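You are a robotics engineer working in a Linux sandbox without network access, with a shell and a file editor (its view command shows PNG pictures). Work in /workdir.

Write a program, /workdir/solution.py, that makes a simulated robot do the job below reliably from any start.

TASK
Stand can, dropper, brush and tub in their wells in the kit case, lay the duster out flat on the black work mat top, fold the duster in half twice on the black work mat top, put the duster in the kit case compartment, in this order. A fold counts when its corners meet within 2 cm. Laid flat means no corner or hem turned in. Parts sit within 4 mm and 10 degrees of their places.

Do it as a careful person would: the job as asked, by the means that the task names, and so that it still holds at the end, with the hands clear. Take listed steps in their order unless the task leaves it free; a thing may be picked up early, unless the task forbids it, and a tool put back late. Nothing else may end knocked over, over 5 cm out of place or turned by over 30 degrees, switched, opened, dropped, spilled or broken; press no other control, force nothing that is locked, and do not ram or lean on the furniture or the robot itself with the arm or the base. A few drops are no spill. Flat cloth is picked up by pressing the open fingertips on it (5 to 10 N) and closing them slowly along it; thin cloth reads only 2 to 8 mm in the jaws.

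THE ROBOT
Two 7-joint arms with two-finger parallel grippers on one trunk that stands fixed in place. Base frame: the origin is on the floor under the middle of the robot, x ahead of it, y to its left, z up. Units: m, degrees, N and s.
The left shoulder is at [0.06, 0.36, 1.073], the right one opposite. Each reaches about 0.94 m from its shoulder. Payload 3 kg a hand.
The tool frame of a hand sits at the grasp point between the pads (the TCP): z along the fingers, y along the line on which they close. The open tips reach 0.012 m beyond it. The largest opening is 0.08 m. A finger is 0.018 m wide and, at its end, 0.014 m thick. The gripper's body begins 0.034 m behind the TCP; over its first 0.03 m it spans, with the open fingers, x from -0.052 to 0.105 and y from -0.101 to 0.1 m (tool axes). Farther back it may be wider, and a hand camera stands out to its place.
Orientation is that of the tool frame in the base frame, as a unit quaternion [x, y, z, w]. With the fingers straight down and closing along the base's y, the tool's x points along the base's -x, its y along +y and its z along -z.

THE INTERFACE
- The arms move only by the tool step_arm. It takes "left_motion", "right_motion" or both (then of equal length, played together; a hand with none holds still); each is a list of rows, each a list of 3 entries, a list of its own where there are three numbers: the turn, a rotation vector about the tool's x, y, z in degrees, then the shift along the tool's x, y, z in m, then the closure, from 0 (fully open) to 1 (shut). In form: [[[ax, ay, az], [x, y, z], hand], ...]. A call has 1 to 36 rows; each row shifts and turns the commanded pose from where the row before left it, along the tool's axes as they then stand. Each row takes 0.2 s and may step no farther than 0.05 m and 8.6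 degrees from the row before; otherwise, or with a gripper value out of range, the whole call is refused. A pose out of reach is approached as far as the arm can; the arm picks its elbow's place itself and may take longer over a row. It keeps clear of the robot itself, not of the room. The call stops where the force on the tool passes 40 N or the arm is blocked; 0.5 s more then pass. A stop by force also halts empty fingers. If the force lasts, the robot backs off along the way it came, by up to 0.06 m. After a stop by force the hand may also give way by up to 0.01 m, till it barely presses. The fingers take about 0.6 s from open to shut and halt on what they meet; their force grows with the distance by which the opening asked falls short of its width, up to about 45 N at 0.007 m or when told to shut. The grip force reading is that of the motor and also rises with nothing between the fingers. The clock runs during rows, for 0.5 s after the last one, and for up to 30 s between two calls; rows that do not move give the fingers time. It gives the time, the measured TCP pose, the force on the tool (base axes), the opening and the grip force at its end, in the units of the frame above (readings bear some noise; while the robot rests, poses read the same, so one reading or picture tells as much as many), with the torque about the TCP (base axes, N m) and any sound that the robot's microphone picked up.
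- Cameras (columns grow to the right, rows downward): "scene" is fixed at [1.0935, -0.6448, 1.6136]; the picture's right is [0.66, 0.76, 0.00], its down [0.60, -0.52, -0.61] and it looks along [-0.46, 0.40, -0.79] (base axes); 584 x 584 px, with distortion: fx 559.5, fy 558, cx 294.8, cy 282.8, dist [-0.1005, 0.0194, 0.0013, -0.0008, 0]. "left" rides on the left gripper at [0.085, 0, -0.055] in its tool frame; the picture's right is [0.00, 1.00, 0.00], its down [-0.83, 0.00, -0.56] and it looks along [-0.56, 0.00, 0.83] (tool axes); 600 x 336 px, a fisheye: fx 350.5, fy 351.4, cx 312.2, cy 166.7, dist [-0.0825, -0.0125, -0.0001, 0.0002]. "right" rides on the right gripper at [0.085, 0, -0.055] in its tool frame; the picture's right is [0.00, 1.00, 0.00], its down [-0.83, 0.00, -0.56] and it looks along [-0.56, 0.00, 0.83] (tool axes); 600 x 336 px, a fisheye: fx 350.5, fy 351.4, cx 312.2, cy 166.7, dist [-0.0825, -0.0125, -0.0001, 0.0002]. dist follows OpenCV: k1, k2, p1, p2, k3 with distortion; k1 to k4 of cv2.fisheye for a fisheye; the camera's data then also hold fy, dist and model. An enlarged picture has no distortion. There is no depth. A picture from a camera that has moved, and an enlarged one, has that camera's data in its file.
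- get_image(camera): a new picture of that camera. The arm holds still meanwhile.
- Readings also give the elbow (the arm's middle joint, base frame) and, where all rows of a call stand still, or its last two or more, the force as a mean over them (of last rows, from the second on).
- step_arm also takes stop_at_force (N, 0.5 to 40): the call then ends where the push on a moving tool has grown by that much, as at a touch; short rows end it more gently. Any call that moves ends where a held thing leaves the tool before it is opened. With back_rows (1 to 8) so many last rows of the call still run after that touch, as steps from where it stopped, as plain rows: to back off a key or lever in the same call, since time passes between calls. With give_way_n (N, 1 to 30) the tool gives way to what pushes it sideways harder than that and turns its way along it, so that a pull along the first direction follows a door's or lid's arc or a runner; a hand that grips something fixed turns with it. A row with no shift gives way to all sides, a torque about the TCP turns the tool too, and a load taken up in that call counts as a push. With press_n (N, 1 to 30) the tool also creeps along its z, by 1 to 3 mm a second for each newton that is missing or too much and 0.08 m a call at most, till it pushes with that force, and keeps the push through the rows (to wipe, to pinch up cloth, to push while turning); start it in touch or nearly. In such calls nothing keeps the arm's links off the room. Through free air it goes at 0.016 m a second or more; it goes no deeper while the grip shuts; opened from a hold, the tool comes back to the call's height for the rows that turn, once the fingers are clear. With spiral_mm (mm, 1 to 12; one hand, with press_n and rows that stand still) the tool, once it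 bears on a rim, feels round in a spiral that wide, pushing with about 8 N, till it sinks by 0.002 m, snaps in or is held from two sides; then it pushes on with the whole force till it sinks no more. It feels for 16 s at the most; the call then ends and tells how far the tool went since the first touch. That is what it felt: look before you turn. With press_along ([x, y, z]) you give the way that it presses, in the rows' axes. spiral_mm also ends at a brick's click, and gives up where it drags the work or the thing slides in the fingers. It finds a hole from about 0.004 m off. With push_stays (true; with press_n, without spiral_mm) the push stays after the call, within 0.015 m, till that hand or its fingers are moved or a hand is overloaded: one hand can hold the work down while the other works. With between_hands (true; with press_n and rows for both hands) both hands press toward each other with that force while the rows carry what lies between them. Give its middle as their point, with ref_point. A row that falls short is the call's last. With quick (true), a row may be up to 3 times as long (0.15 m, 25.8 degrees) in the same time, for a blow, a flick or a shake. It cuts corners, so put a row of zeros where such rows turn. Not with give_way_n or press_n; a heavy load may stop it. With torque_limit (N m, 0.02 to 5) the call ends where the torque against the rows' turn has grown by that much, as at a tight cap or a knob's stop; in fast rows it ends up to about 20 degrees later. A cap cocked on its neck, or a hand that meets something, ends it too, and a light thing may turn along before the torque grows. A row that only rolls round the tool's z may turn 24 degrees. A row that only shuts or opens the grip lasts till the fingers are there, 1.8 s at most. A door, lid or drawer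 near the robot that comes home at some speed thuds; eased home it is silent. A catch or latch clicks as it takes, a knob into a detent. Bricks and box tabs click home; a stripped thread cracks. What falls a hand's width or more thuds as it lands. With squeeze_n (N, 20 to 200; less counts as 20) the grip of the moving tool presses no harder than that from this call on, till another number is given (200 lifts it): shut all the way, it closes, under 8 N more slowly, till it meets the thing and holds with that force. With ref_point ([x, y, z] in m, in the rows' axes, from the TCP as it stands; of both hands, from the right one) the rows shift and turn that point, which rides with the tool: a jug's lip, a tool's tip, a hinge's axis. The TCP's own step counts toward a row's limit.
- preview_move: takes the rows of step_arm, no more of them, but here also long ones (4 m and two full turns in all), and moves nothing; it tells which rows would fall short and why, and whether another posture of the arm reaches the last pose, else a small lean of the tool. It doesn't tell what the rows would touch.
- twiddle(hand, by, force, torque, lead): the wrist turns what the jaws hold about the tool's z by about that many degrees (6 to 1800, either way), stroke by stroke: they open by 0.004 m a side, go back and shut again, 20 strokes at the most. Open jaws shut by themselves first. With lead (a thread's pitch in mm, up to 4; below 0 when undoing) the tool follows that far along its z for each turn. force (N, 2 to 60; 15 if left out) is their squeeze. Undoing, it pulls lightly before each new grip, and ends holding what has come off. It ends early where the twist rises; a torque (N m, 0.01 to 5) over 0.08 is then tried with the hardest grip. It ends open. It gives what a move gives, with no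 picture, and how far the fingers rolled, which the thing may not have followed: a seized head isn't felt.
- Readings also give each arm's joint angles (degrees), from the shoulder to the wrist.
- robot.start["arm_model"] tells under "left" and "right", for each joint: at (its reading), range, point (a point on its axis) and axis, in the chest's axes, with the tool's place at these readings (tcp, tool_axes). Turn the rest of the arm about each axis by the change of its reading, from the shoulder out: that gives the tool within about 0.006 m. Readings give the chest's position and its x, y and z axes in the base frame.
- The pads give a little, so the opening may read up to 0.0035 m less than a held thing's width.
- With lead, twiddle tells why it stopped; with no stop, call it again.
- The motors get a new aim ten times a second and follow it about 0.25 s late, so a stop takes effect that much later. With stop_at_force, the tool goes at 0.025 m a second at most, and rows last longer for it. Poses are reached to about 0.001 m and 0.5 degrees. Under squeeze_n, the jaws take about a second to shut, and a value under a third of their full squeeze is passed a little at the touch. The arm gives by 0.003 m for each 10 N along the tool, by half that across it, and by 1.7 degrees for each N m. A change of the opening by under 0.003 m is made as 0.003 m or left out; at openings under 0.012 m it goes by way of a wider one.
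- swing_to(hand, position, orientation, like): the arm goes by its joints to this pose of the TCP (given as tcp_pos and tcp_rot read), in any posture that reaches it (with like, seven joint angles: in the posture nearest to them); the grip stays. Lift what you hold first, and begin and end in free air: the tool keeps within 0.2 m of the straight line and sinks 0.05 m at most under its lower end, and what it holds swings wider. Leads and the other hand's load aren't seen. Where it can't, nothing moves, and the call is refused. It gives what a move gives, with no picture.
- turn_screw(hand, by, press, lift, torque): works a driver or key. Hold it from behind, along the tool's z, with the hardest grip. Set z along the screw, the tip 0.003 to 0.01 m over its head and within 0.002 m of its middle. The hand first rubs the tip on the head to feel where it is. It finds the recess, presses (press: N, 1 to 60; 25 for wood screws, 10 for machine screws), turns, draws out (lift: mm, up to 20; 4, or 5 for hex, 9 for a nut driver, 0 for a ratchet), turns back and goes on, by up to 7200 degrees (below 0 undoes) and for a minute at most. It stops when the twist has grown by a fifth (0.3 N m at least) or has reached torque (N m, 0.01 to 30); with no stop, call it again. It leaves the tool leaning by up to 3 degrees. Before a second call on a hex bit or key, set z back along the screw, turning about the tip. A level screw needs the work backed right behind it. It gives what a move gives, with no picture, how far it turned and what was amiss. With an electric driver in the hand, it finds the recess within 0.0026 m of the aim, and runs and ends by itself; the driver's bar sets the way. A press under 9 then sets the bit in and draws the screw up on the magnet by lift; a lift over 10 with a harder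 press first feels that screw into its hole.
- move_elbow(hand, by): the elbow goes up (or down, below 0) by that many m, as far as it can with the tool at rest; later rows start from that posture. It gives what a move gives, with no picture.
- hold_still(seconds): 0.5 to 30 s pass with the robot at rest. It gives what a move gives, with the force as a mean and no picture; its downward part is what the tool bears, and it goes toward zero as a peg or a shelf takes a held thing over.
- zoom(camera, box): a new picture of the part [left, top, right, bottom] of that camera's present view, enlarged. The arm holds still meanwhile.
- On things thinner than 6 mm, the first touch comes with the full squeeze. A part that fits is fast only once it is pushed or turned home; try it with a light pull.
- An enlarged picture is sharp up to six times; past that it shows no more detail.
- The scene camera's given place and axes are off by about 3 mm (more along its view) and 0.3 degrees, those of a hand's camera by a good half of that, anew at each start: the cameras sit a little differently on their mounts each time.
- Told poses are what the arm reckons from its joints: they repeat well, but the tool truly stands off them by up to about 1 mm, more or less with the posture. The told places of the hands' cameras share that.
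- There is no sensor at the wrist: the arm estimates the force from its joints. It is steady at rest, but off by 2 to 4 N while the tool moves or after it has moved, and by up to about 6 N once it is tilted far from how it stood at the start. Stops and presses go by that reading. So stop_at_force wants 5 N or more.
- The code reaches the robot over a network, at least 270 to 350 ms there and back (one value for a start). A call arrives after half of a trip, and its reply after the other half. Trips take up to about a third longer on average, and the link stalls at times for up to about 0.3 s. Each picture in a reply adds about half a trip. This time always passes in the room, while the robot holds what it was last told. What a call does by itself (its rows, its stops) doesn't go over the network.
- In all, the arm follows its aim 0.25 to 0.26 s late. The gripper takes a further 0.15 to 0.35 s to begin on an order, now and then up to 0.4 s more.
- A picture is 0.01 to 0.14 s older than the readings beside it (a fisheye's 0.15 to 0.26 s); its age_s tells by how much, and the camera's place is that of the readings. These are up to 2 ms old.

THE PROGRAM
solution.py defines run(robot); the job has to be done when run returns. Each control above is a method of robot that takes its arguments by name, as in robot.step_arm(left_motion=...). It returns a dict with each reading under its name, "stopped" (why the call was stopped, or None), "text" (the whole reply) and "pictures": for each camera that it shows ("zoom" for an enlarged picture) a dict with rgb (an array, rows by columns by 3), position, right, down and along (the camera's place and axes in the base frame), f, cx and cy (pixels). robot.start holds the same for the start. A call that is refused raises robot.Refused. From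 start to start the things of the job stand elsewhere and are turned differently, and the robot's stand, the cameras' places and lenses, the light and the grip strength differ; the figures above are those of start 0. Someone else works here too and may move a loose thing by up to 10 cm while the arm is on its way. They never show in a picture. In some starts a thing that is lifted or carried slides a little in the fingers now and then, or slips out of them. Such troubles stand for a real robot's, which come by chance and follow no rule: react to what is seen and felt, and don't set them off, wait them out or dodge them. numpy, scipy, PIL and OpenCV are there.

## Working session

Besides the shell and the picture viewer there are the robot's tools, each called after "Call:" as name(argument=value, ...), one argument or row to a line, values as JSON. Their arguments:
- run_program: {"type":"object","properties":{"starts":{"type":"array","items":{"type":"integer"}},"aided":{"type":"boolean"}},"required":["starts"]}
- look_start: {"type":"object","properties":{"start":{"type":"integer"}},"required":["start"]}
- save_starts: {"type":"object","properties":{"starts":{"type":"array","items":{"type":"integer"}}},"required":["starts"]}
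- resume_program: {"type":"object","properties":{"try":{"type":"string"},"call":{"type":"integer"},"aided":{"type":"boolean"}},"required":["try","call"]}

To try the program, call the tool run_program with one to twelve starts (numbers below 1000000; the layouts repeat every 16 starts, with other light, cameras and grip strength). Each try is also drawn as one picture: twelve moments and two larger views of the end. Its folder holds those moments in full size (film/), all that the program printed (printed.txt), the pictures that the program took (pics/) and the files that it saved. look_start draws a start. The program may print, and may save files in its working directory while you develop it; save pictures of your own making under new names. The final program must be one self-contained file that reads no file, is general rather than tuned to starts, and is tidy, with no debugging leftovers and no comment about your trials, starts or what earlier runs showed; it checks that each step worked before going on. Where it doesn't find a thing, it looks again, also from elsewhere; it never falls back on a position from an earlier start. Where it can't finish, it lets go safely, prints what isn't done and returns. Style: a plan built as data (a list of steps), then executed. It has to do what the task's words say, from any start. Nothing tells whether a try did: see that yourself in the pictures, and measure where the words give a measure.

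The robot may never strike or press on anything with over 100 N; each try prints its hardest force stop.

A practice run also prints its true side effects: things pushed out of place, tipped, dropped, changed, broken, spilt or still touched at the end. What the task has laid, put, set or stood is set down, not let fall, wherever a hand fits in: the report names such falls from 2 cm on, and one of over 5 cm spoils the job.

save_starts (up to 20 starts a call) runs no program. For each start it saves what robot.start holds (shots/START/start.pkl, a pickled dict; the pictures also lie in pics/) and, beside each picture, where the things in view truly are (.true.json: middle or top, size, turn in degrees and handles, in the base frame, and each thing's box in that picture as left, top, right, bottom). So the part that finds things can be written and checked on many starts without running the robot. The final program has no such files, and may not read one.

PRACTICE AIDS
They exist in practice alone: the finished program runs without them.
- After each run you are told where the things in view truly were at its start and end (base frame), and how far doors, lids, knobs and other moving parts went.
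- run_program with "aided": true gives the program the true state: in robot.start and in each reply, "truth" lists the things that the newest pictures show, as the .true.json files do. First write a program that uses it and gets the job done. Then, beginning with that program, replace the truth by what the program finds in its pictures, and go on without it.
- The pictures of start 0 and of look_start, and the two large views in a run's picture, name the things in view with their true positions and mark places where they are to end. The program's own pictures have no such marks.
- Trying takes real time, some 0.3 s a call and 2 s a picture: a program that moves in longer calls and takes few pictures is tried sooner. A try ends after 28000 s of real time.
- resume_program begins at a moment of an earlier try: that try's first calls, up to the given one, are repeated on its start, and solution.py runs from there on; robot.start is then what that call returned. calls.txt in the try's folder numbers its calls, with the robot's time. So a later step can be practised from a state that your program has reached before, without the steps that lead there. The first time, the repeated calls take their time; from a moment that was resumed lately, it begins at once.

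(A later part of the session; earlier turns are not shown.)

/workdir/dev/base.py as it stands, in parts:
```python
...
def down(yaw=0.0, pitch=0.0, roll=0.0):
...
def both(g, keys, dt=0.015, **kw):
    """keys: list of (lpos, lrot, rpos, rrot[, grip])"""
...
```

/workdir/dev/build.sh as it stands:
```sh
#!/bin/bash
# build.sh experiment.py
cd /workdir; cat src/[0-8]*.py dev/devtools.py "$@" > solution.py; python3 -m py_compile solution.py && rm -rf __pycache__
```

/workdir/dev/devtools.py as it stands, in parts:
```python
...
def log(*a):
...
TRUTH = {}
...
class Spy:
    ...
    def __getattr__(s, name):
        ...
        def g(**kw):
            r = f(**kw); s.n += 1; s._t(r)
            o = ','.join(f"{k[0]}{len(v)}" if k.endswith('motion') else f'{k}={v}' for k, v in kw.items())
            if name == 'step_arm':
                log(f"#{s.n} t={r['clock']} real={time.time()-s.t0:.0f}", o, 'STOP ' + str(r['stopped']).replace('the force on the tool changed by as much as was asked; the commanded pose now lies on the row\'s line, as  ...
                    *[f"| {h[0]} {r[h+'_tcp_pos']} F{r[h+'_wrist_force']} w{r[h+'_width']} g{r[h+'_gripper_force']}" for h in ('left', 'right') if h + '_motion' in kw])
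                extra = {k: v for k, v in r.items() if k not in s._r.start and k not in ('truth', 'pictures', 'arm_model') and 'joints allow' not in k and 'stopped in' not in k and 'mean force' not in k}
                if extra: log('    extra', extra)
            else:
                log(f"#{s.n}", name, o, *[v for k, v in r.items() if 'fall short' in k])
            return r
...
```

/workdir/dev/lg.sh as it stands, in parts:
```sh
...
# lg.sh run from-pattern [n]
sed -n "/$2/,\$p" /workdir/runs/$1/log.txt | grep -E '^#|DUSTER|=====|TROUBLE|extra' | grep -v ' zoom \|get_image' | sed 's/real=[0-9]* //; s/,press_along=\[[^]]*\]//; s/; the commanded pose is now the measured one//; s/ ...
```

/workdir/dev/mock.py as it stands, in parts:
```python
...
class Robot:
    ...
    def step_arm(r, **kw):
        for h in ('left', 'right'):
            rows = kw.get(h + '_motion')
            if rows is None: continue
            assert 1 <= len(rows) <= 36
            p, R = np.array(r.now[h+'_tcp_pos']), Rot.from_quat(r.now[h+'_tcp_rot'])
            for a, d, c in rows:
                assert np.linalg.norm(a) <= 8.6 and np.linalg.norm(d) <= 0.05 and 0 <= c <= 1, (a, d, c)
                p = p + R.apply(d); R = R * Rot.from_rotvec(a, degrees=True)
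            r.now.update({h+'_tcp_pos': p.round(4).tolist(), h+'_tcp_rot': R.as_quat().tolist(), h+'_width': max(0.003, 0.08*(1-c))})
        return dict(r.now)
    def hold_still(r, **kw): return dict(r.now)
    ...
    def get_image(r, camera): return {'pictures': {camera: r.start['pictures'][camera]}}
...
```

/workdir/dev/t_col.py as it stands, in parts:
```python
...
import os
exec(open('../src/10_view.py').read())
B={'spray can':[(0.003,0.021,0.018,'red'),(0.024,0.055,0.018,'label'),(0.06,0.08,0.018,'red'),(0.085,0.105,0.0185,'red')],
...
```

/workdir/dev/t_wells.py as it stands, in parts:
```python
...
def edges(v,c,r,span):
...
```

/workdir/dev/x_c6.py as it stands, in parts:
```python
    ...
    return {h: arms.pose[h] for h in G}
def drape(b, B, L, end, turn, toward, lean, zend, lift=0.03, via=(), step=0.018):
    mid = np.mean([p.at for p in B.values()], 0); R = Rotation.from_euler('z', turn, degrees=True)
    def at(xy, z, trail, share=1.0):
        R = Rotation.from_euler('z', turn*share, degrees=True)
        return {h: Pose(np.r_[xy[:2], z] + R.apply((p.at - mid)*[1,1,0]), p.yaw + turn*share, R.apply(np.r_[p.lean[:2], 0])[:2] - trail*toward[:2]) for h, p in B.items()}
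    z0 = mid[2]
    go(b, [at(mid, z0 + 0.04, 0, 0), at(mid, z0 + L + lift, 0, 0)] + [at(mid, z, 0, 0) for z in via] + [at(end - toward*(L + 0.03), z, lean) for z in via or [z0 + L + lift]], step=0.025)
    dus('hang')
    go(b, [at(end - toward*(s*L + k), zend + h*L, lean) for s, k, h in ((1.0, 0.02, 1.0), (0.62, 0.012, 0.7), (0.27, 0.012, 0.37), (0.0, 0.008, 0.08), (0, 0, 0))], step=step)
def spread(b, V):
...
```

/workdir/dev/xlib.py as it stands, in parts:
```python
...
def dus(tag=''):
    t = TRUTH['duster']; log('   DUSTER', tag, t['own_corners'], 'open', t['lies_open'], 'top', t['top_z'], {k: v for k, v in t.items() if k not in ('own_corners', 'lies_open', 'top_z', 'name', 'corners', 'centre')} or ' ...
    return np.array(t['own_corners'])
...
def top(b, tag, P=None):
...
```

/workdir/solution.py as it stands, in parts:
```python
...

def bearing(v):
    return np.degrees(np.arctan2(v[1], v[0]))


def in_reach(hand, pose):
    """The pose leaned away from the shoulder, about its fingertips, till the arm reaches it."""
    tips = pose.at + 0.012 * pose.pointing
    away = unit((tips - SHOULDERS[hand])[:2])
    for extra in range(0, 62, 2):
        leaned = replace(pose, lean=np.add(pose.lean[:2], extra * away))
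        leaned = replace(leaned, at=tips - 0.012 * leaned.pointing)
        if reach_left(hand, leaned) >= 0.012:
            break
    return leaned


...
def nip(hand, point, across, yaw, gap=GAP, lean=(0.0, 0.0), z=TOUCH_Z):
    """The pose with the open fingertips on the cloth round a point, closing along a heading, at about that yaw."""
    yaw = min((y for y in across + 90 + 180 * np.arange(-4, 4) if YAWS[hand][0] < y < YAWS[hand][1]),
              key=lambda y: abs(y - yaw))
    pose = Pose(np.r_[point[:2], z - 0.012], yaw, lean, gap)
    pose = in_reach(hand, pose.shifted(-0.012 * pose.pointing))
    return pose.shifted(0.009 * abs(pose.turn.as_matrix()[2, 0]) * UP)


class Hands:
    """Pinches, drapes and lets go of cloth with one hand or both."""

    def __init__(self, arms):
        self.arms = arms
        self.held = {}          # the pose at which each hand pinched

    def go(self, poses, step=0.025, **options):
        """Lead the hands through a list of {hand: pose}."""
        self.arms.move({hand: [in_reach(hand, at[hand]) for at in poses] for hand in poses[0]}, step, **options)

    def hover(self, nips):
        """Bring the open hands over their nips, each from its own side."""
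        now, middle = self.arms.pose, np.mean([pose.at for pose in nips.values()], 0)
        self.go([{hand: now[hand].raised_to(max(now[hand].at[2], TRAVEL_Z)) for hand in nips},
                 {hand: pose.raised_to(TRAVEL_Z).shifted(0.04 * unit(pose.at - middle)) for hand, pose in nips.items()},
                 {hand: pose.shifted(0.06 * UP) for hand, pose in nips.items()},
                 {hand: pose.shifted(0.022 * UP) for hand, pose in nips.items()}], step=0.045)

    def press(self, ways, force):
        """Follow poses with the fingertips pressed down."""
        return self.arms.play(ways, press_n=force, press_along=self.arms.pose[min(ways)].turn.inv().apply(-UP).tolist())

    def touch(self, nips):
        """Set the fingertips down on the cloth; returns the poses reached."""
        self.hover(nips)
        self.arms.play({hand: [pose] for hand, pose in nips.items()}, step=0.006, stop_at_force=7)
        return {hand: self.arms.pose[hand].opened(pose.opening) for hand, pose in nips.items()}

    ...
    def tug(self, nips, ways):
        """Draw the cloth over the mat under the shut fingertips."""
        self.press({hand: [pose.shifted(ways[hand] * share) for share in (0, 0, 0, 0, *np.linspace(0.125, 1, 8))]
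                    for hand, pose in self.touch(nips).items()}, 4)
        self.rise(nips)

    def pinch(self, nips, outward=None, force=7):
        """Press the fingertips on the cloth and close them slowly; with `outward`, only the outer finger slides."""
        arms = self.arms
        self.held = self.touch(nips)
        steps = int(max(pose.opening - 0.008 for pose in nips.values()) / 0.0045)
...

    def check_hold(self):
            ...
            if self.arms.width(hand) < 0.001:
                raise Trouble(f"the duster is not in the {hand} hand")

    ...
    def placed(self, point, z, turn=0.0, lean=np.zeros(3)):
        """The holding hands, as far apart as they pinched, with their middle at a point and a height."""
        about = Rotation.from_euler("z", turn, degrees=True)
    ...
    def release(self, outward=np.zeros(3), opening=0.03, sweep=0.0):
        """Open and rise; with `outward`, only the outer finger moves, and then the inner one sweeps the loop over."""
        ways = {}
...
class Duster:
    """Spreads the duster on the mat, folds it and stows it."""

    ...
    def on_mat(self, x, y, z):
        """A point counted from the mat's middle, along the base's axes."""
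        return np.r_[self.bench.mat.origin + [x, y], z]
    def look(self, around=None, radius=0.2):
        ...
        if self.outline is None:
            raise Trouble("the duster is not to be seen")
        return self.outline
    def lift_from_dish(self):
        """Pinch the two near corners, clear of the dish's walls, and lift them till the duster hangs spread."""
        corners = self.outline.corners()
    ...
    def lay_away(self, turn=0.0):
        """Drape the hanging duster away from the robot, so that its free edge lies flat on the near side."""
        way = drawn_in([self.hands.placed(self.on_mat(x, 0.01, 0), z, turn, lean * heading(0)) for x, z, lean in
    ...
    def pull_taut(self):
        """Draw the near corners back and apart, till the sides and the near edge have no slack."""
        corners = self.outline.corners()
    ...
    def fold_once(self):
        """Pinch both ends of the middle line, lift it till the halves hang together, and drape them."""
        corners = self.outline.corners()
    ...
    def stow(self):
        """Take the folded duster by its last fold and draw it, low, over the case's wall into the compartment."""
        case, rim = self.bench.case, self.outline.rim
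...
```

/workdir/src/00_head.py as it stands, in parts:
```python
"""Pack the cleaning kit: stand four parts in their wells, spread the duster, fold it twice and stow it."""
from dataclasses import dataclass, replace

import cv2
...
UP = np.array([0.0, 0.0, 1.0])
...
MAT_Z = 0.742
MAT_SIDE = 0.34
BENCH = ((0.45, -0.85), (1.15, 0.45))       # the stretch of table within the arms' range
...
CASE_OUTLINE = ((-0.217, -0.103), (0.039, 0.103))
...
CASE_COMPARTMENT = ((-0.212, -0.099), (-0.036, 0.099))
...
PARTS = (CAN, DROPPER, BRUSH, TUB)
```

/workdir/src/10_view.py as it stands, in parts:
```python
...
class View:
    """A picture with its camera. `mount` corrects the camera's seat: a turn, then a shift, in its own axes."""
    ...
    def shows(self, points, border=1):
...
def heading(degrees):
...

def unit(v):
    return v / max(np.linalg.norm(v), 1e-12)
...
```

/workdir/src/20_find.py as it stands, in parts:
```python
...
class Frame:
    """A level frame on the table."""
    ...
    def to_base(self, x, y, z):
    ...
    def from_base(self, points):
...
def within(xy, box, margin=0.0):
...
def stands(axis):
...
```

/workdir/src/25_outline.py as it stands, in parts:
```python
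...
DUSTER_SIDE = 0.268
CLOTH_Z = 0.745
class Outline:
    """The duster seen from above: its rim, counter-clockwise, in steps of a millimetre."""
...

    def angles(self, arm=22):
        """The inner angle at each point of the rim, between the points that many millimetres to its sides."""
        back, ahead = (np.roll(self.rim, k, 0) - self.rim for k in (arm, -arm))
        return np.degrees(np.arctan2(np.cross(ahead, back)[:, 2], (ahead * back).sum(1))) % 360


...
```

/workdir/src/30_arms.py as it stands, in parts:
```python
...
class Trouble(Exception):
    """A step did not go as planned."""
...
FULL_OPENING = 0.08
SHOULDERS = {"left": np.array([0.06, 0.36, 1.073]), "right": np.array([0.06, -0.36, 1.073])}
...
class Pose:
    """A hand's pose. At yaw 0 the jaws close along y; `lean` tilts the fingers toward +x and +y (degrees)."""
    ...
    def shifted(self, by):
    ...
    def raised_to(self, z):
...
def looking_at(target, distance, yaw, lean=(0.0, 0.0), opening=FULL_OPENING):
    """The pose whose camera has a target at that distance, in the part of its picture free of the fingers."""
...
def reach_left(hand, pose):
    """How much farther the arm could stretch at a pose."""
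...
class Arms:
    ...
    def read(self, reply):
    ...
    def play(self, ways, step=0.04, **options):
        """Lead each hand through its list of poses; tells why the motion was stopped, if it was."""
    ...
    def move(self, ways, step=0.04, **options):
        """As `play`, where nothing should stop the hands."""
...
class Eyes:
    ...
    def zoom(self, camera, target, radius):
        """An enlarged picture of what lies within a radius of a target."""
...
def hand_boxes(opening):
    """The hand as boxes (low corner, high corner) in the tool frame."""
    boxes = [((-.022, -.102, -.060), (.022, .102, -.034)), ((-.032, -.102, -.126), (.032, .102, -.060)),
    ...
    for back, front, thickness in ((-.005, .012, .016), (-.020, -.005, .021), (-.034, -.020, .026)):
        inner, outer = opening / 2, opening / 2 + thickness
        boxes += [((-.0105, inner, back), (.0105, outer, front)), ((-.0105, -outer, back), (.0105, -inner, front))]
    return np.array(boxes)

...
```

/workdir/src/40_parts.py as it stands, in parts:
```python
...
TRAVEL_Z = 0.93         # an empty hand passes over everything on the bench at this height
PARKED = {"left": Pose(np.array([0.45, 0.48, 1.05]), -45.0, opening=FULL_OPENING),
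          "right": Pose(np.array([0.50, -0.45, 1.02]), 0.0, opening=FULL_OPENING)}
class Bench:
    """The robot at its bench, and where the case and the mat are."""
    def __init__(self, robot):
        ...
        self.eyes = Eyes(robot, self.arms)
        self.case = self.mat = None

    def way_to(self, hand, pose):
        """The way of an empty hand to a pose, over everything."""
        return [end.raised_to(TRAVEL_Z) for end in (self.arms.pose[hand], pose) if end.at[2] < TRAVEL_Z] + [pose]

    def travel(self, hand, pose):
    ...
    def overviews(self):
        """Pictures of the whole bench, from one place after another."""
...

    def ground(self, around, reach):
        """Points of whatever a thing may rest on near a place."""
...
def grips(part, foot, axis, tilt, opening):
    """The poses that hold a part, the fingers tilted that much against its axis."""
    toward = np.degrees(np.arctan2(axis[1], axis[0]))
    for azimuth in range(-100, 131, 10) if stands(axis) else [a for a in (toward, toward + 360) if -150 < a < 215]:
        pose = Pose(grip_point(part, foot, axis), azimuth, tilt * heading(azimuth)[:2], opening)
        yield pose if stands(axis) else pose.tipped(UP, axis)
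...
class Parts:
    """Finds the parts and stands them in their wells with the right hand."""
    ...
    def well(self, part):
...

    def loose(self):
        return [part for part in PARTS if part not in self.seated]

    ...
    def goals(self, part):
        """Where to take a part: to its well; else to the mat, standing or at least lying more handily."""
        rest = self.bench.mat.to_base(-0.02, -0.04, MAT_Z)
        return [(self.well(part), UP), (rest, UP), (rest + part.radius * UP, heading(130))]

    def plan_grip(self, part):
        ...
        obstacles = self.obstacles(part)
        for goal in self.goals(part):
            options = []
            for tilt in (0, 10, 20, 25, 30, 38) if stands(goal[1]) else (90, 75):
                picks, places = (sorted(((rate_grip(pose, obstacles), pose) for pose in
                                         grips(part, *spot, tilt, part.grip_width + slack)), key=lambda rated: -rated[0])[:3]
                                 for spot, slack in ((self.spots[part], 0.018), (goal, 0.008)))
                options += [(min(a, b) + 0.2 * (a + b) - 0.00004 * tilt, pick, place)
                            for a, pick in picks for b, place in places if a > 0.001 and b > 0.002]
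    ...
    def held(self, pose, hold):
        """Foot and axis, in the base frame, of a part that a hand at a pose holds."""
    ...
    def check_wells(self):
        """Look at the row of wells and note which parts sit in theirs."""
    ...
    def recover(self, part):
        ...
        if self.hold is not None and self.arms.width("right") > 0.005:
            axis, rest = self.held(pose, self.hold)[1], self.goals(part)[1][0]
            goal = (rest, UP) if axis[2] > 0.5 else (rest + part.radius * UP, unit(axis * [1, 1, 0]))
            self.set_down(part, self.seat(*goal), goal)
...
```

```bash
cd /workdir && cp -r src /tmp/src_bak_1530 && python3 - <<'E'
import re
p='src/25_outline.py'; s=open(p).read()
s=s.replace('''    def angles(self, arm=22):
        """The inner angle at each point of the rim, between the points that many millimetres to its sides."""
        back, ahead = (np.roll(self.rim, k, 0) - self.rim for k in (arm, -arm))
        return np.degrees(np.arctan2(np.cross(ahead, back)[:, 2], (ahead * back).sum(1))) % 360
''','''    def beside(self, point, millimetres):
        """The point of the rim that far on from another."""
        return self.rim[(np.linalg.norm(self.rim - point, axis=1).argmin() + millimetres) % len(self.rim)]

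    def bluntest_corner(self):
        """The largest of the corners' angles."""
        arms = [[unit(self.beside(corner, k) - corner) for k in (-22, 22)] for corner in self.corners()]
        return np.degrees(np.arccos(min(a @ b for a, b in arms)))

    def has_sides(self, short, long):
        """Whether two sides lie within one range of lengths and two within another."""
        corners = self.corners()
        sides = np.sort(np.linalg.norm(corners - np.roll(corners, 1, 0), axis=1))
        return all(low < side < high for side, (low, high) in zip(sides, (short, short, long, long)))
''')
open(p,'w').write(s)

p='src/30_arms.py'; s=open(p).read()
s=s.replace('''        inner, outer = opening / 2, opening / 2 + thickness
        boxes += [((-.0105, inner, back), (.0105, outer, front)), ((-.0105, -outer, back), (.0105, -inner, front))]
''','''        outer = opening / 2 + thickness
        boxes.append(((-.0105, -outer, back), (.0105, outer, front)))
''').replace('"""The hand as boxes (low corner, high corner) in the tool frame."""','"""The hand, with the space between its jaws, as boxes (low corner, high corner) in the tool frame."""')
open(p,'w').write(s)

p='src/40_parts.py'; s=open(p).read()
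s=s.replace('''    """The poses that hold a part, the fingers tilted that much against its axis."""
    toward = np.degrees(np.arctan2(axis[1], axis[0]))
    for azimuth in range(-100, 131, 10) if stands(axis) else [a for a in (toward, toward + 360) if -150 < a < 215]:
''','''    """The poses that hold a part, the fingers tilted that much against its axis; below zero, with the camera on top."""
    upright = range(-100, 131, 10) if tilt >= 0 else range(140, 201, 10)
    for azimuth in upright if stands(axis) else [a for a in bearing(axis) + [0, 360] if -150 < a < 215]:
''')
s=s.replace('''        """Where to take a part: to its well; else to the mat, standing or at least lying more handily."""
        rest = self.bench.mat.to_base(-0.02, -0.04, MAT_Z)
        return [(self.well(part), UP), (rest, UP), (rest + part.radius * UP, heading(130))]
''','''        """Where to take a part, and with which tilts: to its well; else to the mat, upright or at least lying handily."""
        rest, tilts = self.bench.mat.to_base(-0.02, -0.04, MAT_Z), (0, 10, 20, 25, 30, 38)
        return [((self.well(part), UP), tilts), ((rest, UP), tilts + (-35, -50, -58)),
                ((rest + part.radius * UP, heading(130)), (90, 75))]
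''')
s=s.replace('''        for goal in self.goals(part):
            options = []
            for tilt in (0, 10, 20, 25, 30, 38) if stands(goal[1]) else (90, 75):
''','''        for goal, tilts in self.goals(part):
            options = []
            for tilt in tilts:
''').replace("- 0.00004 * tilt, pick","- 0.00004 * abs(tilt), pick")
s=s.replace("self.goals(part)[1][0]\n","self.goals(part)[1][0][0]\n")
s=s.replace('''        self.case = self.mat = None

    def way_to''','''        self.case = self.mat = None

    def has_bearings(self):
        return self.eyes.mount["right"] is not None

    def way_to''')
s=s.replace('''    def ground(self, around, reach):''','''    def clear_hands(self):
        """Open the hands where they are, and take them away from the bench."""
        arms = self.arms
        for hand, parked in PARKED.items():
            arms.play({hand: [arms.pose[hand].opened(min(arms.width(hand) + 0.01, FULL_OPENING))]})
            arms.play({hand: self.way_to(hand, parked)}, step=0.048)

    def ground(self, around, reach):''')
s=s.replace('''    def loose(self):
''','''    def is_seated(self, part):
        return part in self.seated

    def loose(self):
''')
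open(p,'w').write(s)

p='src/10_view.py'; s=open(p).read()
s=s.replace('''def unit(v):''','''def bearing(v):
    return np.degrees(np.arctan2(v[1], v[0]))


def unit(v):''')
open(p,'w').write(s)
p='src/00_head.py'; s=open(p).read()
s=s.replace('''from dataclasses import dataclass, replace
''','''from collections import Counter
from collections.abc import Callable
from dataclasses import dataclass, replace
from functools import partial
''')
open(p,'w').write(s)
E
cat > src/50_cloth.py <<'E'


# ---------------------------------------------------------------- handling cloth

GAP = 0.04              # the width of cloth that a pinch gathers
TOUCH_Z = 0.7575        # the TCP's height with the fingertips on cloth that lies on the mat
YAWS = {"left": (-250, 90), "right": (-130, 200)}
NOWHERE = dict.fromkeys(SHOULDERS, np.zeros(3))


def in_reach(hand, pose, most=60):
    """The pose leaned away from the shoulder, about its fingertips, till the arm reaches it."""
    tips = pose.at + 0.012 * pose.pointing
    away = unit((tips - SHOULDERS[hand])[:2])
    for extra in range(0, most + 1, 2):
        leaned = replace(pose, lean=np.add(pose.lean[:2], extra * away))
        leaned = replace(leaned, at=tips - 0.012 * leaned.pointing)
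        if reach_left(hand, leaned) >= 0.012:
            break
    return leaned


def drawn_in(way, most=60):
    """A list of {hand: pose}, moved toward the robot till the arms reach it with that much more lean at most."""
    for by in np.arange(0, 0.08, 0.004):
        moved = [{hand: pose.shifted(by * heading(160)) for hand, pose in poses.items()} for poses in way]
        if min(reach_left(hand, in_reach(hand, pose, most)) for poses in moved for hand, pose in poses.items()) >= 0.012:
            break
    return moved


def nip(hand, point, across, yaw, gap=GAP, lean=(0.0, 0.0), z=TOUCH_Z, most=60):
    """The pose with the open fingertips on the cloth round a point, closing along a heading, at about that yaw."""
    yaw = min((y for y in across + 90 + 180 * np.arange(-4, 4) if YAWS[hand][0] < y < YAWS[hand][1]),
              key=lambda y: abs(y - yaw))
    pose = Pose(np.r_[point[:2], z - 0.012], yaw, lean, gap)
    pose = in_reach(hand, pose.shifted(-0.012 * pose.pointing), most)
    return pose.shifted(0.009 * abs(pose.turn.as_matrix()[2, 0]) * UP)


def steep_drape(length, drag):
    """Stations (how far before its end, how far above) of a way that sets hanging cloth down on its lower edge."""
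    arc = ((length + 0.014, length + 0.022), (length + 0.012, length), (0.62 * length + 0.004, 0.7 * length),
           (0.27 * length + 0.004, 0.37 * length), (0, 0.08 * length), (-drag, 0))
    return [(back + drag, up) for back, up in arc]


def trailing_drape(length):
    """Stations of a way that first trails the lower edges over the mat, so that none of several layers tucks in."""
    return [(length + 0.075, length + 0.02), (length + 0.04, length - 0.022), (length - 0.01, length - 0.022),
            (0.52 * length, 0.5 * length), (0.012, 0.08 * length), (0, 0)]


class Hands:
    """Pinches, drapes and lets go of cloth with one hand or both."""

    def __init__(self, arms):
        self.arms = arms
        self.nips = {}          # how each hand was to be set on the cloth
        self.outward = NOWHERE  # the side of the finger that slid, where only one did
        self.held = {}          # the pose at which each hand pinched

    def go(self, poses, step=0.025):
        """Lead the hands through a list of {hand: pose}."""
        self.arms.move({hand: [in_reach(hand, at[hand]) for at in poses] for hand in poses[0]}, step)

    def hover(self, nips):
        """Bring the open hands over their nips, each from its own side."""
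        now, middle = self.arms.pose, np.mean([pose.at for pose in nips.values()], 0)
        self.go([{hand: now[hand].raised_to(max(now[hand].at[2], TRAVEL_Z)) for hand in nips},
                 {hand: pose.raised_to(TRAVEL_Z).shifted(0.04 * unit(pose.at - middle)) for hand, pose in nips.items()},
                 {hand: pose.shifted(0.06 * UP) for hand, pose in nips.items()},
                 {hand: pose.shifted(0.022 * UP) for hand, pose in nips.items()}], step=0.045)

    def press(self, ways, force):
        """Follow poses with the fingertips pressed down."""
        self.arms.play(ways, press_n=force, press_along=self.arms.pose[min(ways)].turn.inv().apply(-UP).tolist())

    def touch(self, nips):
        """Set the fingertips down on the cloth; returns the poses reached."""
        self.hover(nips)
        self.arms.play({hand: [pose] for hand, pose in nips.items()}, step=0.006, stop_at_force=7)
        return {hand: self.arms.pose[hand].opened(pose.opening) for hand, pose in nips.items()}

    def rise(self, hands):
        self.arms.play({hand: [self.arms.pose[hand].shifted(rise * UP) for rise in (0.02, 0.1)] for hand in hands})

    def tug(self, nips, ways):
        """Draw the cloth over the mat under the shut fingertips."""
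        self.press({hand: [pose.shifted(ways[hand] * share) for share in (0, 0, 0, 0, *np.linspace(0.125, 1, 8))]
                    for hand, pose in self.touch(nips).items()}, 4)
        self.rise(nips)

    def pinch(self, nips, outward=NOWHERE, thickest=FULL_OPENING):
        """Press the fingertips on the cloth and close them slowly; with `outward`, only the outer finger slides."""
        arms = self.arms
        self.held, self.nips, self.outward = self.touch(nips), nips, outward
        steps = int(max(pose.opening - 0.008 for pose in nips.values()) / 0.0045)
        self.press({hand: [pose.opened(w).shifted(outward[hand] * (w - pose.opening) / 2)
                           for w in [pose.opening] * 4 + [*np.linspace(pose.opening, 0.008, steps + 1)[1:], 0, 0, 0]]
                    for hand, pose in self.held.items()}, 7)
        for _ in range(4):
            ways = {hand: way for hand in nips if (way := self.regrip(hand, thickest))}
            if ways:
                arms.play(ways)
        self.held = {hand: arms.pose[hand].opened(0) for hand in nips}
        self.check_hold()
        if max(arms.width(hand) for hand in nips) > thickest:
            raise Trouble("the cloth is bunched in the jaws")

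    def regrip(self, hand, thickest):
        """The poses that grip anew where the jaws have halted on a bunch and so hold loosely; else none."""
        pose, width = self.arms.pose[hand], self.arms.width(hand)
        if width > thickest:
            eased = pose.raised_to(self.nips[hand].at[2] + 0.003)
            return [eased.opened(w) for w in (0.016, 0.016, 0.016, 0.011, 0.006, 0, 0, 0)]
        if self.arms.reply[hand + "_gripper_force"] < 11:
            return [pose.opened(w) for w in [max(width + 0.002, 0.005)] * 3 + [0] * 5]
        return []

    def holds(self, hand):
        return self.arms.width(hand) > 0.001

    def check_hold(self):
        for hand in self.held:
            if not self.holds(hand):
                raise Trouble(f"the duster is not in the {hand} hand")

    def middle(self):
        return np.mean([pose.at for pose in self.held.values()], 0)

    def placed(self, point, z, turn=0.0, lean=np.zeros(3)):
        """The holding hands, as far apart as they pinched, with their middle at a point and a height."""
        about = Rotation.from_euler("z", turn, degrees=True)
        return {hand: Pose(np.r_[point[:2], z] + about.apply((pose.at - self.middle()) * [1, 1, 0]), pose.yaw + turn,
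                           (about.apply([*pose.lean[:2], 0]) + lean)[:2]) for hand, pose in self.held.items()}

    def carry(self, poses, step=0.025):
        self.go(poses, step)
        self.check_hold()

    def lift(self, *rises):
        start = self.middle()
        self.carry([self.placed(start, start[2] + rise) for rise in rises])

    def drape(self, stations, end, toward, turn, trail=0.0, step=0.018, most=60):
        """Lay hanging cloth down along a direction, with the fingers trailing by some degrees, up to an end point."""
        way = drawn_in([self.placed(end - toward * back, end[2] + up, turn, -trail * toward) for back, up in stations], most)
        self.carry(way[:1])
        self.carry(way[1:], step)

    def release(self, outward=np.zeros(3), opening=0.03, sweep=0.0):
        """Open and rise; with `outward`, only the outer finger moves, and then the inner one sweeps the loop over."""
        ways = {}
        for hand in self.held:
            way = [self.arms.pose[hand].opened(w).shifted(outward * w / 2)
                   for w in opening * np.array([0.25, 0.5, 0.75, 1, 1, 1])]
            ways[hand] = way + [way[-1].shifted(share * sweep * outward + rise * UP)
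                                for share, rise in ((0.5, 0.006), (1, 0.012), (1, 0.03), (1, 0.1))]
        self.held = {}
        self.arms.play(ways)

    def unpinch(self, outward):
        """Let go by undoing the pinch: the fingertips stroke the gathered cloth flat."""
        arms, nips = self.arms, {hand: self.nips[hand] for hand in self.held}
        arms.play({hand: [arms.pose[hand].shifted(-0.008 * outward[hand]).raised_to(pose.at[2])]
                   for hand, pose in nips.items()}, step=0.005)
        ways = {}
        for hand, pose in nips.items():
            widest = pose.opening + (0.012 if outward[hand].any() else 0.003)
            ways[hand] = [arms.pose[hand].opened(w).shifted(outward[hand] * w / 2)
                          for w in [0, 0, 0, *np.linspace(0.008, widest, 10), widest]]
        self.press(ways, 4 if any(outward[hand].any() for hand in nips) else 6)
        self.held = {}
        self.rise(nips)
E
cat > src/60_duster.py <<'E'


# ---------------------------------------------------------------- spreading, folding and stowing the duster

RUMPLED, OPEN, FLAT, STRIP, SQUARE, STOWED = range(6)               # how far the duster has got
ASIDE = Pose(np.array([0.52, 0.25, 0.98]), -90.0, opening=GAP)      # where the left hand waits
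FOLD_HEADING = 160      # the first fold is laid down this way, so that both hands reach the second
STRIP_GAP = 0.06        # a pinch of two layers gathers this much
WHOLE, HALF = (0.255, 0.28), (0.108, 0.156)                         # the lengths of a spread and of a folded side


class Duster:
    """Spreads the duster on the mat, folds it and stows it."""

    def __init__(self, bench):
        self.bench, self.arms, self.eyes = bench, bench.arms, bench.eyes
        self.hands = Hands(bench.arms)
        self.outline = None
        self.stage = RUMPLED
        self.misses = 0         # pinches that failed since the duster last got on

    def has_got_to(self, stage):
        return self.stage >= stage

    def on_mat(self, x, y, z):
        """A point counted from the mat's middle, along the base's axes."""
        return np.r_[self.bench.mat.origin + [x, y], z]

    def lies_on_mat(self, points):
        return np.abs(self.bench.mat.from_base(points)).max() < MAT_SIDE / 2

    def looks(self, stage):
        """Whether the outline last seen fits a stage."""
        outline = self.outline
        if stage == STOWED:
            return within(self.bench.case.from_base(outline.rim), CASE_COMPARTMENT, -0.004).all()
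        if stage == SQUARE:
            return outline.share < 0.31
        if stage == STRIP:
            return 0.46 < outline.share < 0.56 and outline.has_sides(HALF, (0.24, 0.29))
        if stage == FLAT:
            return (outline.share > 0.97 and outline.has_sides(WHOLE, WHOLE) and outline.bluntest_corner() < 109
                    and self.lies_on_mat(outline.rim))
        return stage == RUMPLED or outline.share > 0.66 and self.lies_on_mat(outline.middle)

    def look(self, around, radius=0.2):
        """Look down on a place; tells whether the duster is there, all of it in view."""
        now = self.arms.pose
        above = {hand: pose.raised_to(max(pose.at[2], TRAVEL_Z)) for hand, pose in now.items()}
        aside = ASIDE.shifted([0, max(around[1] + 0.1, 0), 0])
        self.arms.move({"left": [above["left"], above["left"].toward(aside, 0.25), aside],
                        "right": [above["right"], above["right"],
                                  looking_at(around - [0.04, 0, 0], 2.5 * radius, 0, opening=GAP)]}, step=0.048)
        view = self.eyes.zoom("right", around, radius)
        self.outline = find_duster(view, around, 1.3 * radius)
        return self.outline is not None and view.shows(self.outline.rim, border=4).all()

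    def find(self, around=None):
        """Get the duster's outline where it is thought to be; else wherever a view of the whole bench shows it."""
        if around is not None and self.look(around):
            return
        for view in self.bench.overviews():
            rough = self.outline or find_duster(view, np.r_[np.mean(BENCH, 0), CLOTH_Z], 0.7, 0.003)
            if rough and (self.look(rough.middle) or self.outline and self.look(self.outline.middle, 0.24)):
                return
            self.outline = None
        raise Trouble("the duster is not to be seen")

    def judge(self, aim, around=None):
        """Look at the duster, on the mat unless told otherwise, and note how far it has got, up to an aim."""
        self.find(self.on_mat(0, 0, MAT_Z) if around is None else around)
        stage = next(filter(self.looks, range(aim, -1, -1)))
        self.stage, self.misses = stage, self.misses * (stage <= self.stage)

    def lift_from_dish(self):
        """Pinch the two near corners, clear of the dish's walls, and lift them till the duster hangs spread."""
        corners = self.outline.corners()
        forward = bearing(corners[2] + corners[3] - corners[0] - corners[1])
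        ahead, left = heading(forward), heading(forward + 90)
        depth = (self.outline.rim @ ahead).min() + 0.034 + 0.003 * self.misses
        self.hands.pinch({hand: nip(hand, corner + ahead * (depth - corner @ ahead) + inset * left, forward, yaw, gap,
                                    (0, 12), 0.762)
                          for hand, corner, inset, yaw, gap in (("left", corners[0], -0.012, -90, 0.026),
                                                                ("right", corners[1], 0.017, 90, 0.035))})
        start = self.hands.middle()
        self.hands.carry([self.hands.placed(start + 0.01 * ahead, start[2] + 0.06)], step=0.02)
        self.hands.held = {hand: Pose(start + [0, side * 0.116, 0], -90 * side) for hand, side in zip(SHOULDERS, (1, -1))}
        self.hands.carry([self.hands.placed(start - [0, 0.05, 0], 1.02)], step=0.035)

    def take_near_corners(self):
        """Pinch the near corners, close to their side edges. Returns the heading faced and how deep the pinches are."""
        corners = self.outline.corners()
        forward = bearing(corners[0] - corners[1]) - 90
        ahead, left = heading(forward), heading(forward + 90)
        nips = {}
        for hand, corner, side in zip(SHOULDERS, corners, (1, -1)):
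            edge = (self.outline.beside(corner, -40 * side) - corner) @ left
            point = corner + ahead * (0.010 + 0.004 * min(self.misses, 3) + GAP / 2) + left * (edge - side * 0.013)
            nips[hand] = nip(hand, point, forward, -side * 110)
        self.hands.pinch(nips, dict.fromkeys(SHOULDERS, -ahead))
        return forward, (self.hands.middle() - corners[:2].mean(0)) @ ahead

    def lay_away(self, turn=0.0):
        """Drape the hanging duster away from the robot, so that its free edge lies flat on the near side."""
        stations = ((-0.16, 1.03, 0), (-0.15, 0.995, 0), (-0.06, 0.91, 10), (0.02, 0.845, 20), (0.07, 0.795, 25))
        way = drawn_in([self.hands.placed(self.on_mat(x, 0.01, 0), z, turn, lean * heading(0)) for x, z, lean in stations])
        self.hands.carry(way[:1], step=0.035)
        self.hands.carry(way[1:])
        self.hands.release(opening=GAP)

    def open_out(self):
        """Lift the duster by its near corners, so that the rest falls open, and lay it on the mat."""
        self.find(self.outline and self.outline.middle)
        if self.bench.mat.from_base(self.outline.middle)[1] > MAT_SIDE / 2:
            self.lift_from_dish()
            self.lay_away()
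        else:
            forward, _ = self.take_near_corners()
            self.hands.lift(0.04, DUSTER_SIDE)
            self.lay_away(-forward)
        self.judge(OPEN)

    def pull_taut(self):
        """Draw the near corners back and apart, till the sides and the near edge have no slack."""
        corners = self.outline.corners()
        left = unit(corners[0] - corners[1])
        apart = np.clip(DUSTER_SIDE - np.linalg.norm(corners[0] - corners[1]), 0, 0.04) / 2 + 0.002
        back = np.cross(UP, left)
        nips, ways = {}, {}
        for hand, near, far, side in zip(SHOULDERS, corners, corners[::-1], (1, -1)):
            nips[hand] = nip(hand, near - 0.012 * back - 0.012 * side * left, bearing(back), -90 * side, 0)
            ways[hand] = back * (np.clip(DUSTER_SIDE - np.linalg.norm(near - far), 0, 0.03) + 0.008) + side * apart * left
        self.hands.tug(nips, ways)

    def lay_flat(self):
        """Take the near corners, drape the duster toward the robot and pull it taut."""
        forward, inset = self.take_near_corners()
        length, toward = DUSTER_SIDE - inset, heading(180)
        self.hands.lift(0.04, length + 0.03)
        self.hands.drape(steep_drape(length, 0.008), self.on_mat(inset - 0.133, 0.012, 0.768), toward, -forward, step=0.022)
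        self.hands.unpinch(dict.fromkeys(SHOULDERS, toward))
        self.judge(OPEN)
        for _ in range(2):
            if self.stage < FLAT and self.outline.share > 0.88:
                self.pull_taut()
                self.judge(FLAT)
        if self.stage < FLAT:
            self.stage = RUMPLED        # the far corners fall open when it is lifted next, the near ones the time after

    def fold_once(self):
        """Pinch both ends of the middle line, lift it till the halves hang together, and drape them."""
        corners = self.outline.corners()
        left, right = (corners[0] + corners[3]) / 2, (corners[1] + corners[2]) / 2
        line = bearing(left - right)
        self.hands.pinch({hand: nip(hand, end + 0.001 * heading(line - 90) - side * 0.02 * heading(line), line + 90, -90 * side)
                          for hand, end, side in zip(SHOULDERS, (left, right), (1, -1))})
        length, toward = (DUSTER_SIDE - GAP) / 2, heading(FOLD_HEADING)
        self.hands.lift(0.04, length + 0.03)
        self.hands.drape(steep_drape(length, 0.012), self.on_mat(-0.045, 0.012, 0.761) + toward * (length - DUSTER_SIDE / 4),
                         toward, FOLD_HEADING - 90 - line, trail=12)
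        self.hands.release(toward)
        self.judge(STRIP)

    def fold_again(self):
        """Fold the strip as the sheet was folded: the left hand at its closed edge, the right at the open one."""
        corners = self.outline.corners(FOLD_HEADING + 180)
        closed, opened = corners[:2].mean(0), corners[2:].mean(0)
        toward = unit(corners[2] - corners[3])
        across = np.cross(toward, UP)

        def leaning(hand, point, lean):
            return nip(hand, point, bearing(toward), bearing(across) - 90 - 90 * np.sign(lean), STRIP_GAP,
                       -lean * across[:2], TOUCH_Z + 0.001, most=0)

        rights = [leaning("right", opened + 0.013 * across, -lean) for lean in range(22, 9, -2)]
        right = next((pose for pose in rights if reach_left("right", pose) >= 0.013), rights[-1])
        self.hands.pinch({"left": leaning("left", closed - 0.010 * across, 24), "right": right}, thickest=0.0055)
        length, turn = (DUSTER_SIDE - STRIP_GAP) / 2 + 0.005, -10
        toward = heading(bearing(toward) + turn)
        self.hands.lift(0.04, length + 0.03)
        self.hands.drape(trailing_drape(length), np.r_[self.hands.middle()[:2], 0.765] - 0.03 * across + 0.09 * toward,
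                         toward, turn, trail=20, most=0)
        self.hands.release(toward, 0.04, 0.015)
        self.judge(SQUARE)

    def stow(self):
        """Take the folded duster by its last fold and draw it, low, over the case's wall into the compartment."""
        case, rim, middle = self.bench.case, self.outline.rim, self.outline.middle
        corners = self.outline.corners(FOLD_HEADING - 90)
        out, along = heading(bearing(corners[0] - corners[1]) + 90), heading(case.yaw - 90)
        edge = middle + out * ((rim - middle) @ out)[np.abs(np.cross(rim - middle, out)[:, 2]) < 0.012].max()
        self.hands.pinch({"right": nip("right", edge - 0.013 * out, bearing(out), -30, 0.036, -8 * out[:2], TOUCH_Z + 0.002)},
                         {"right": out})
        turn = (bearing(along) - bearing(out) + 180) % 360 - 180
        x, wall = np.mean(CASE_COMPARTMENT, 0)[0], CASE_OUTLINE[1][1]
        stations = ((0.09, 0.78), (0.04, 0.795), (0, 0.80), (-0.08, 0.795), (-0.125, 0.778), (-0.158, 0.765))
        self.hands.carry([self.hands.placed(self.hands.middle() + 0.02 * out, 0.775)]
                         + [self.hands.placed(case.to_base(x, wall + y, 0), z, turn, 8 * along) for y, z in stations], step=0.014)
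        self.hands.release(opening=0.022)
        self.judge(STOWED, case.to_base(x, 0, MAT_Z))

    def recover(self):
        """After a mishap: lay down what the hands still hold, and look how the duster lies."""
        arms, hands = self.arms, self.hands
        arms.read(arms.robot.hold_still(seconds=0.5))
        self.misses += 1
        height = max((arms.pose[hand].at[2] for hand in hands.held), default=0)
        if height > 0.82:
            hands.held = {hand: arms.pose[hand].opened(0) for hand in hands.held if hands.holds(hand)}
            if hands.held:
                self.lay_away()
        elif height > 0.775:
            hands.release()
        elif hands.held:
            hands.unpinch(hands.outward)
        self.judge(self.stage, self.outline and self.outline.middle)
E
cat > src/80_plan.py <<'E'


# ---------------------------------------------------------------- the plan

@dataclass(frozen=True, eq=False)
class Step:
    name: str
    act: Callable           # does the step and looks at the outcome
    done: Callable          # tells, from what was last seen, whether the step is done
    recover: Callable       # makes things safe after the step has failed
    tries: int


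def plan(bench):
    parts, duster = Parts(bench), Duster(bench)

    def stow_and_look_over():
        duster.stow()
        parts.check_wells()

    return [
        Step("find the mat and the case", bench.get_bearings, bench.has_bearings, bench.clear_hands, 3),
        *(Step(f"stand the {part.name} in its well", partial(parts.stand, part), partial(parts.is_seated, part),
               partial(parts.recover, part), 6) for part in PARTS),
        *(Step(name, act, partial(duster.has_got_to, stage), duster.recover, tries) for name, act, stage, tries in (
            ("open the duster out on the mat", duster.open_out, OPEN, 8),
            ("lay the duster flat", duster.lay_flat, FLAT, 8),
            ("fold the duster once", duster.fold_once, STRIP, 4),
            ("fold the duster again", duster.fold_again, SQUARE, 4),
            ("put the duster in the compartment", stow_and_look_over, STOWED, 4)))]


def execute(steps, mishaps):
    """Do the first step that is not done, again and again, till none is left or one has had all its tries."""
    tried, failed = Counter(), None
    while step := failed or next((step for step in steps if not step.done()), None):
        try:
            if failed:
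                failed = None
                step.recover()
            elif tried[step] < step.tries:
                step.act()
                if not step.done():
                    raise Trouble("it does not look right")
                tried[step] += 1
            else:
                return
        except mishaps as mishap:
            print(f"{step.name}: {mishap}")
            tried[step] += 1
            failed = step if tried[step] <= step.tries else None


def run(robot):
    bench = Bench(robot)
    steps = plan(bench)
    execute(steps, (Trouble, robot.Refused))
    bench.clear_hands()
    undone = [step.name for step in steps if not step.done()]
    print("not done: " + "; ".join(undone) if undone else "all done")
E
cat > dev/x_all.py <<'E'
import json
def rec(**k): log('REC', json.dumps(k, default=lambda v: np.round(v, 5).tolist()))
def mm(v): return str((np.array(v)*1000).round().astype(int).tolist()).replace(' ', '')
def maxd(C): return round(max(np.linalg.norm(p-q) for p in C for q in C)*1000)
def by_place(C): return [int(np.argmax(C[:, :2] @ d)) for d in ((-1,1), (-1,-1), (1,-1), (1,1))]
STATE = dict(order=[0,1,2,3], notes=[], stage='')
def own():
    t = TRUTH.get('duster'); return None if t is None else np.array(t['own_corners'])[STATE['order']]
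_judge = Duster.judge
def judge(self, aim, around=None):
    _judge(self, aim, around); o = self.outline; C = own()
    log('   JUDGE', aim, self.stage, round(o.share, 3), round(o.bluntest_corner()), TRUTH.get('duster'))
    if C is None: return
    if aim == FLAT: STATE['order'] = by_place(np.array(TRUTH['duster']['own_corners']))
    rec(stage=STATE['stage'], tag='done', aim=aim, got=self.stage, C=own(), Q=o.corners(), n=self.arms.robot.n)
    F = np.array([-heading(FOLD_HEADING), heading(FOLD_HEADING-90)]).T
    if aim == STRIP: STATE['notes'].append(f"f1 {mm((C[3]-C[0])@F)}{mm((C[2]-C[1])@F)}")
    if aim == SQUARE: STATE['notes'].append(f"f2 {maxd(C)} {mm((C-C.mean(0))@F)}")
    if aim == STOWED: STATE['notes'].append(f"end {maxd(C)}")
Duster.judge = judge
_lift = Hands.lift
def lift(self, *rises):
    if STATE['stage'].startswith('fold') and PROBE:
        _lift(self, rises[0]); rises = rises[1:]
        for c in SHOULDERS: self.arms.robot.get_image(camera=c)
        rec(stage=STATE['stage'], tag='lift', C=own(), **{h: self.arms.pose[h].at for h in SHOULDERS}, w=[self.arms.width(h) for h in SHOULDERS], n=self.arms.robot.n)
    _lift(self, *rises)
Hands.lift = lift
_pinch = Hands.pinch
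def pinch(self, nips, *a, **k):
    try: _pinch(self, nips, *a, **k)
    finally:
        if STATE['stage'] in ('fold the duster again', 'put the duster in the compartment'): STATE['notes'].append('w' + '/'.join(f"{self.arms.width(h)*1e3:.1f}" for h in nips))
Hands.pinch = pinch
_plan = plan
def plan(bench):
    def wrap(step):
        def act():
            STATE['stage'] = step.name; log('=====', step.name, 'call', bench.arms.robot.n)
            try: step.act()
            except Exception as e:
                log('TROUBLE', traceback.format_exc() if not isinstance(e, Trouble) else e)
                raise Trouble(str(e).replace('; the commanded pose is now the measured one', '')[-70:]) if isinstance(e, Trouble) else e
        def recover():
            log('===== recover', step.name, 'call', bench.arms.robot.n); step.recover()
        return replace(step, act=act, recover=recover)
    return [wrap(s) for s in _plan(bench)]
_run = run
PROBE = True
def run(robot):
    try: _run(Spy(robot))
    except Exception as e:
        log(traceback.format_exc()); print('CRASH', repr(e)[:200])
    print(*STATE['notes'])
E
bash dev/build.sh dev/x_all.py && cat > dev/mock2.py <<'E'
"""cloth-only smoke test with scripted outlines"""
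import sys; src=open('/workdir/dev/mock.py').read().split("def find_duster")[0]; exec(src)
def poly(C, turn=0, at=(0,0)):
    C = np.array(C, float); C = C @ Rot.from_euler('z', turn, degrees=True).as_matrix()[:2,:2].T + at; C = np.r_[C, C[:1]]
    return Outline(np.concatenate([np.linspace([*a, CLOTH_Z], [*b, CLOTH_Z], int(np.linalg.norm(b-a)*1000), endpoint=False) for a, b in zip(C, C[1:])]))
def rect(a, b): return np.array([[-1,1],[-1,-1],[1,-1],[1,1]])*[a/2, b/2]
r = Spy(Robot()); b = Bench(r); M = np.array(TRUTH['black work mat top']['top'][:2]); b.mat = Frame(M, 0); b.case = Frame(M + [0.069, -0.372], 0); D = Duster(b)
View.shows = lambda *a, **k: np.array([True])
NEXT = [None]
def find_duster(*a): return NEXT[0]
seq = [('open_out', poly(rect(.21,.26), 0, M+[-0.05,0])), ('lay_flat', poly(rect(.267,.267), 0, M)), ('fold_once', poly(rect(.13,.267), -20, M+[-0.043,0.012])),
       ('fold_again', poly(rect(.13,.13), -30, M+[-0.03,-0.03])), ('stow', poly(rect(.13,.13), 0, M+[-0.055,-0.372]))]
NEXT[0] = poly(rect(.2,.19), 0, M+[-0.055,0.28]); go = Hands.go
def go2(s, poses, step=0.025):
    go(s, poses, step)
    if s.held: NEXT[0] = after
    if name == 'fold_again' and '-v' in sys.argv: print([(h, p.at.round(3), np.round(in_reach(h, p).lean, 0), round(reach_left(h, p), 3)) for h, p in poses[-1].items()])
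Hands.go = go2
for name, after in seq:
    getattr(D, name)(); print(name, D.stage)
D.recover(); b.clear_hands()
E
sed -i "s/h+'_width': max(0.003, 0.08\*(1-c))/h+'_width': max(0.003, 0.08*(1-c)), h+'_gripper_force': 20/" dev/mock.py; python3 dev/mock2.py 4 && python3 dev/mock2.py 1 -v
```

```text
open_out 1
lay_flat 2
fold_once 3
fold_again 4
stow 5
open_out 1
lay_flat 2
fold_once 3
[('left', array([ 0.681, -0.113,  0.783]), array([23., -8.]), np.float64(0.075)), ('right', array([ 0.788, -0.151,  0.782]), array([-7.,  4.]), np.float64(0.005))]
[('left', array([ 0.681, -0.112,  0.9  ]), array([23., -8.]), np.float64(0.089)), ('right', array([ 0.788, -0.152,  0.9  ]), array([-7.,  4.]), np.float64(0.007))]
[('left', array([ 0.719, -0.017,  0.894]), array([31.,  5.]), np.float64(0.109)), ('right', array([ 0.817, -0.074,  0.894]), array([ 1., 22.]), np.float64(0.015))]
[('left', array([ 0.627, -0.177,  0.765]), array([31.,  5.]), np.float64(0.054)), ('right', array([ 0.725, -0.234,  0.765]), array([ 1., 22.]), np.float64(0.121))]
fold_again 4
stow 5
```

```bash
cd /workdir && python3 - <<'E'
p='src/50_cloth.py'; s=open(p).read()
s=s.replace('''def in_reach(hand, pose, most=60):''','''def in_reach(hand, pose, leeway=LEEWAY):''').replace("range(0, most + 1, 2)","range(0, leeway + 1, 2)")
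s=s.replace('''NOWHERE = dict''','''LEEWAY = 60             # the degrees by which a hand may lean to reach farther
NOWHERE = dict''')
s=s.replace('''def drawn_in(way, most=60):
    """A list of {hand: pose}, moved toward the robot till the arms reach it with that much more lean at most."""''','''def drawn_in(way, leeway=LEEWAY):
    """A list of {hand: pose}, moved toward the robot as far as the arms need."""''')
s=s.replace("in_reach(hand, pose, most)) for poses in moved for hand, pose in poses.items()) >= 0.012:","in_reach(hand, pose, leeway)) for poses in moved for hand, pose in poses.items()) >= 0.006:")
s=s.replace("z=TOUCH_Z, most=60):","z=TOUCH_Z, leeway=LEEWAY):").replace("pose.pointing), most)","pose.pointing), leeway)")
s=s.replace('''        self.held = {}          # the pose at which each hand pinched
''','''        self.held = {}          # the pose at which each hand pinched
        self.leeway = LEEWAY
''')
s=s.replace("[in_reach(hand, at[hand]) for at in poses]","[in_reach(hand, at[hand], self.leeway) for at in poses]")
s=s.replace('''    def touch(self, nips):
        """Set the fingertips down on the cloth; returns the poses reached."""
''','''    def touch(self, nips, leeway=LEEWAY):
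        """Set the fingertips down on the cloth; returns the poses reached."""
        self.leeway = leeway
''')
s=s.replace("thickest=FULL_OPENING):","thickest=FULL_OPENING, leeway=LEEWAY):").replace("self.touch(nips), nips, outward","self.touch(nips, leeway), nips, outward")
s=s.replace("step=0.018, most=60):","step=0.018):").replace('''        way = drawn_in([self.placed(end - toward * back, end[2] + up, turn, -trail * toward) for back, up in stations], most)
''','''        way = drawn_in([self.placed(end - toward * back, end[2] + up, turn, -trail * toward) for back, up in stations],
                       self.leeway)
''')
open(p,'w').write(s)
p='src/60_duster.py'; s=open(p).read()
s=s.replace("TOUCH_Z + 0.001, most=0)","TOUCH_Z + 0.001, leeway=0)")
s=s.replace('''        rights = [leaning("right", opened + 0.013 * across, -lean) for lean in range(22, 9, -2)]
        right = next((pose for pose in rights if reach_left("right", pose) >= 0.013), rights[-1])
        self.hands.pinch({"left": leaning("left", closed - 0.010 * across, 24), "right": right}, thickest=0.0055)
''','''        for spare in range(12, -1, -2):     # the hands lean apart, to keep clear of each other, as far as the reach allows
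            right = leaning("right", opened + 0.013 * across, -10 - spare)
            if reach_left("right", right) >= 0.012:
                break
        self.hands.pinch({"left": leaning("left", closed - 0.010 * across, 24), "right": right}, thickest=0.0055, leeway=spare)
''')
s=s.replace('''        self.hands.drape(trailing_drape(length), np.r_[self.hands.middle()[:2], 0.765] - 0.03 * across + 0.09 * toward,
                         toward, turn, trail=20, most=0)
''','''        self.hands.drape(trailing_drape(length), self.on_mat(-0.06, -0.09, 0.765), toward, turn, trail=20)
''')
open(p,'w').write(s)
E
bash dev/build.sh dev/x_all.py; for s in 4 0 1; do python3 dev/mock2.py $s -v | grep left | sed 's/array//g; s/np.float64//g'; done
```

```text
[('left', ([ 0.631, -0.113,  0.783]), ([23., -8.]), (0.112)), ('right', ([ 0.74 , -0.152,  0.783]), ([-19.,   7.]), (0.02))]
[('left', ([ 0.631, -0.112,  0.9  ]), ([23., -8.]), (0.127)), ('right', ([ 0.74 , -0.152,  0.9  ]), ([-19.,   7.]), (0.022))]
[('left', ([ 0.712, -0.047,  0.894]), ([31.,  5.]), (0.098)), ('right', ([ 0.812, -0.105,  0.894]), ([-4., 29.]), (0.002))]
[('left', ([ 0.62 , -0.206,  0.765]), ([31.,  5.]), (0.037)), ('right', ([ 0.72 , -0.264,  0.765]), ([-7., 27.]), (0.099))]
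[('left', ([ 0.631, -0.163,  0.783]), ([23., -8.]), (0.079)), ('right', ([ 0.74 , -0.202,  0.783]), ([-21.,   8.]), (0.023))]
[('left', ([ 0.631, -0.162,  0.9  ]), ([23., -8.]), (0.093)), ('right', ([ 0.74 , -0.202,  0.9  ]), ([-21.,   8.]), (0.025))]
[('left', ([ 0.712, -0.097,  0.894]), ([31.,  5.]), (0.067)), ('right', ([ 0.812, -0.155,  0.894]), ([-7., 29.]), (0.005))]
[('left', ([ 0.62 , -0.256,  0.765]), ([35.,  1.]), (-0.002)), ('right', ([ 0.72 , -0.314,  0.765]), ([-9., 28.]), (0.091))]
[('left', ([ 0.681, -0.113,  0.783]), ([23., -8.]), (0.075)), ('right', ([ 0.788, -0.151,  0.782]), ([-7.,  4.]), (0.005))]
[('left', ([ 0.681, -0.112,  0.9  ]), ([23., -8.]), (0.089)), ('right', ([ 0.788, -0.152,  0.9  ]), ([-7.,  4.]), (0.007))]
[('left', ([ 0.733, -0.036,  0.894]), ([31.,  5.]), (0.087)), ('right', ([ 0.831, -0.093,  0.894]), ([ 3., 23.]), (0.006))]
[('left', ([ 0.641, -0.196,  0.765]), ([31.,  5.]), (0.031)), ('right', ([ 0.739, -0.253,  0.765]), ([ 1., 22.]), (0.109))]
```

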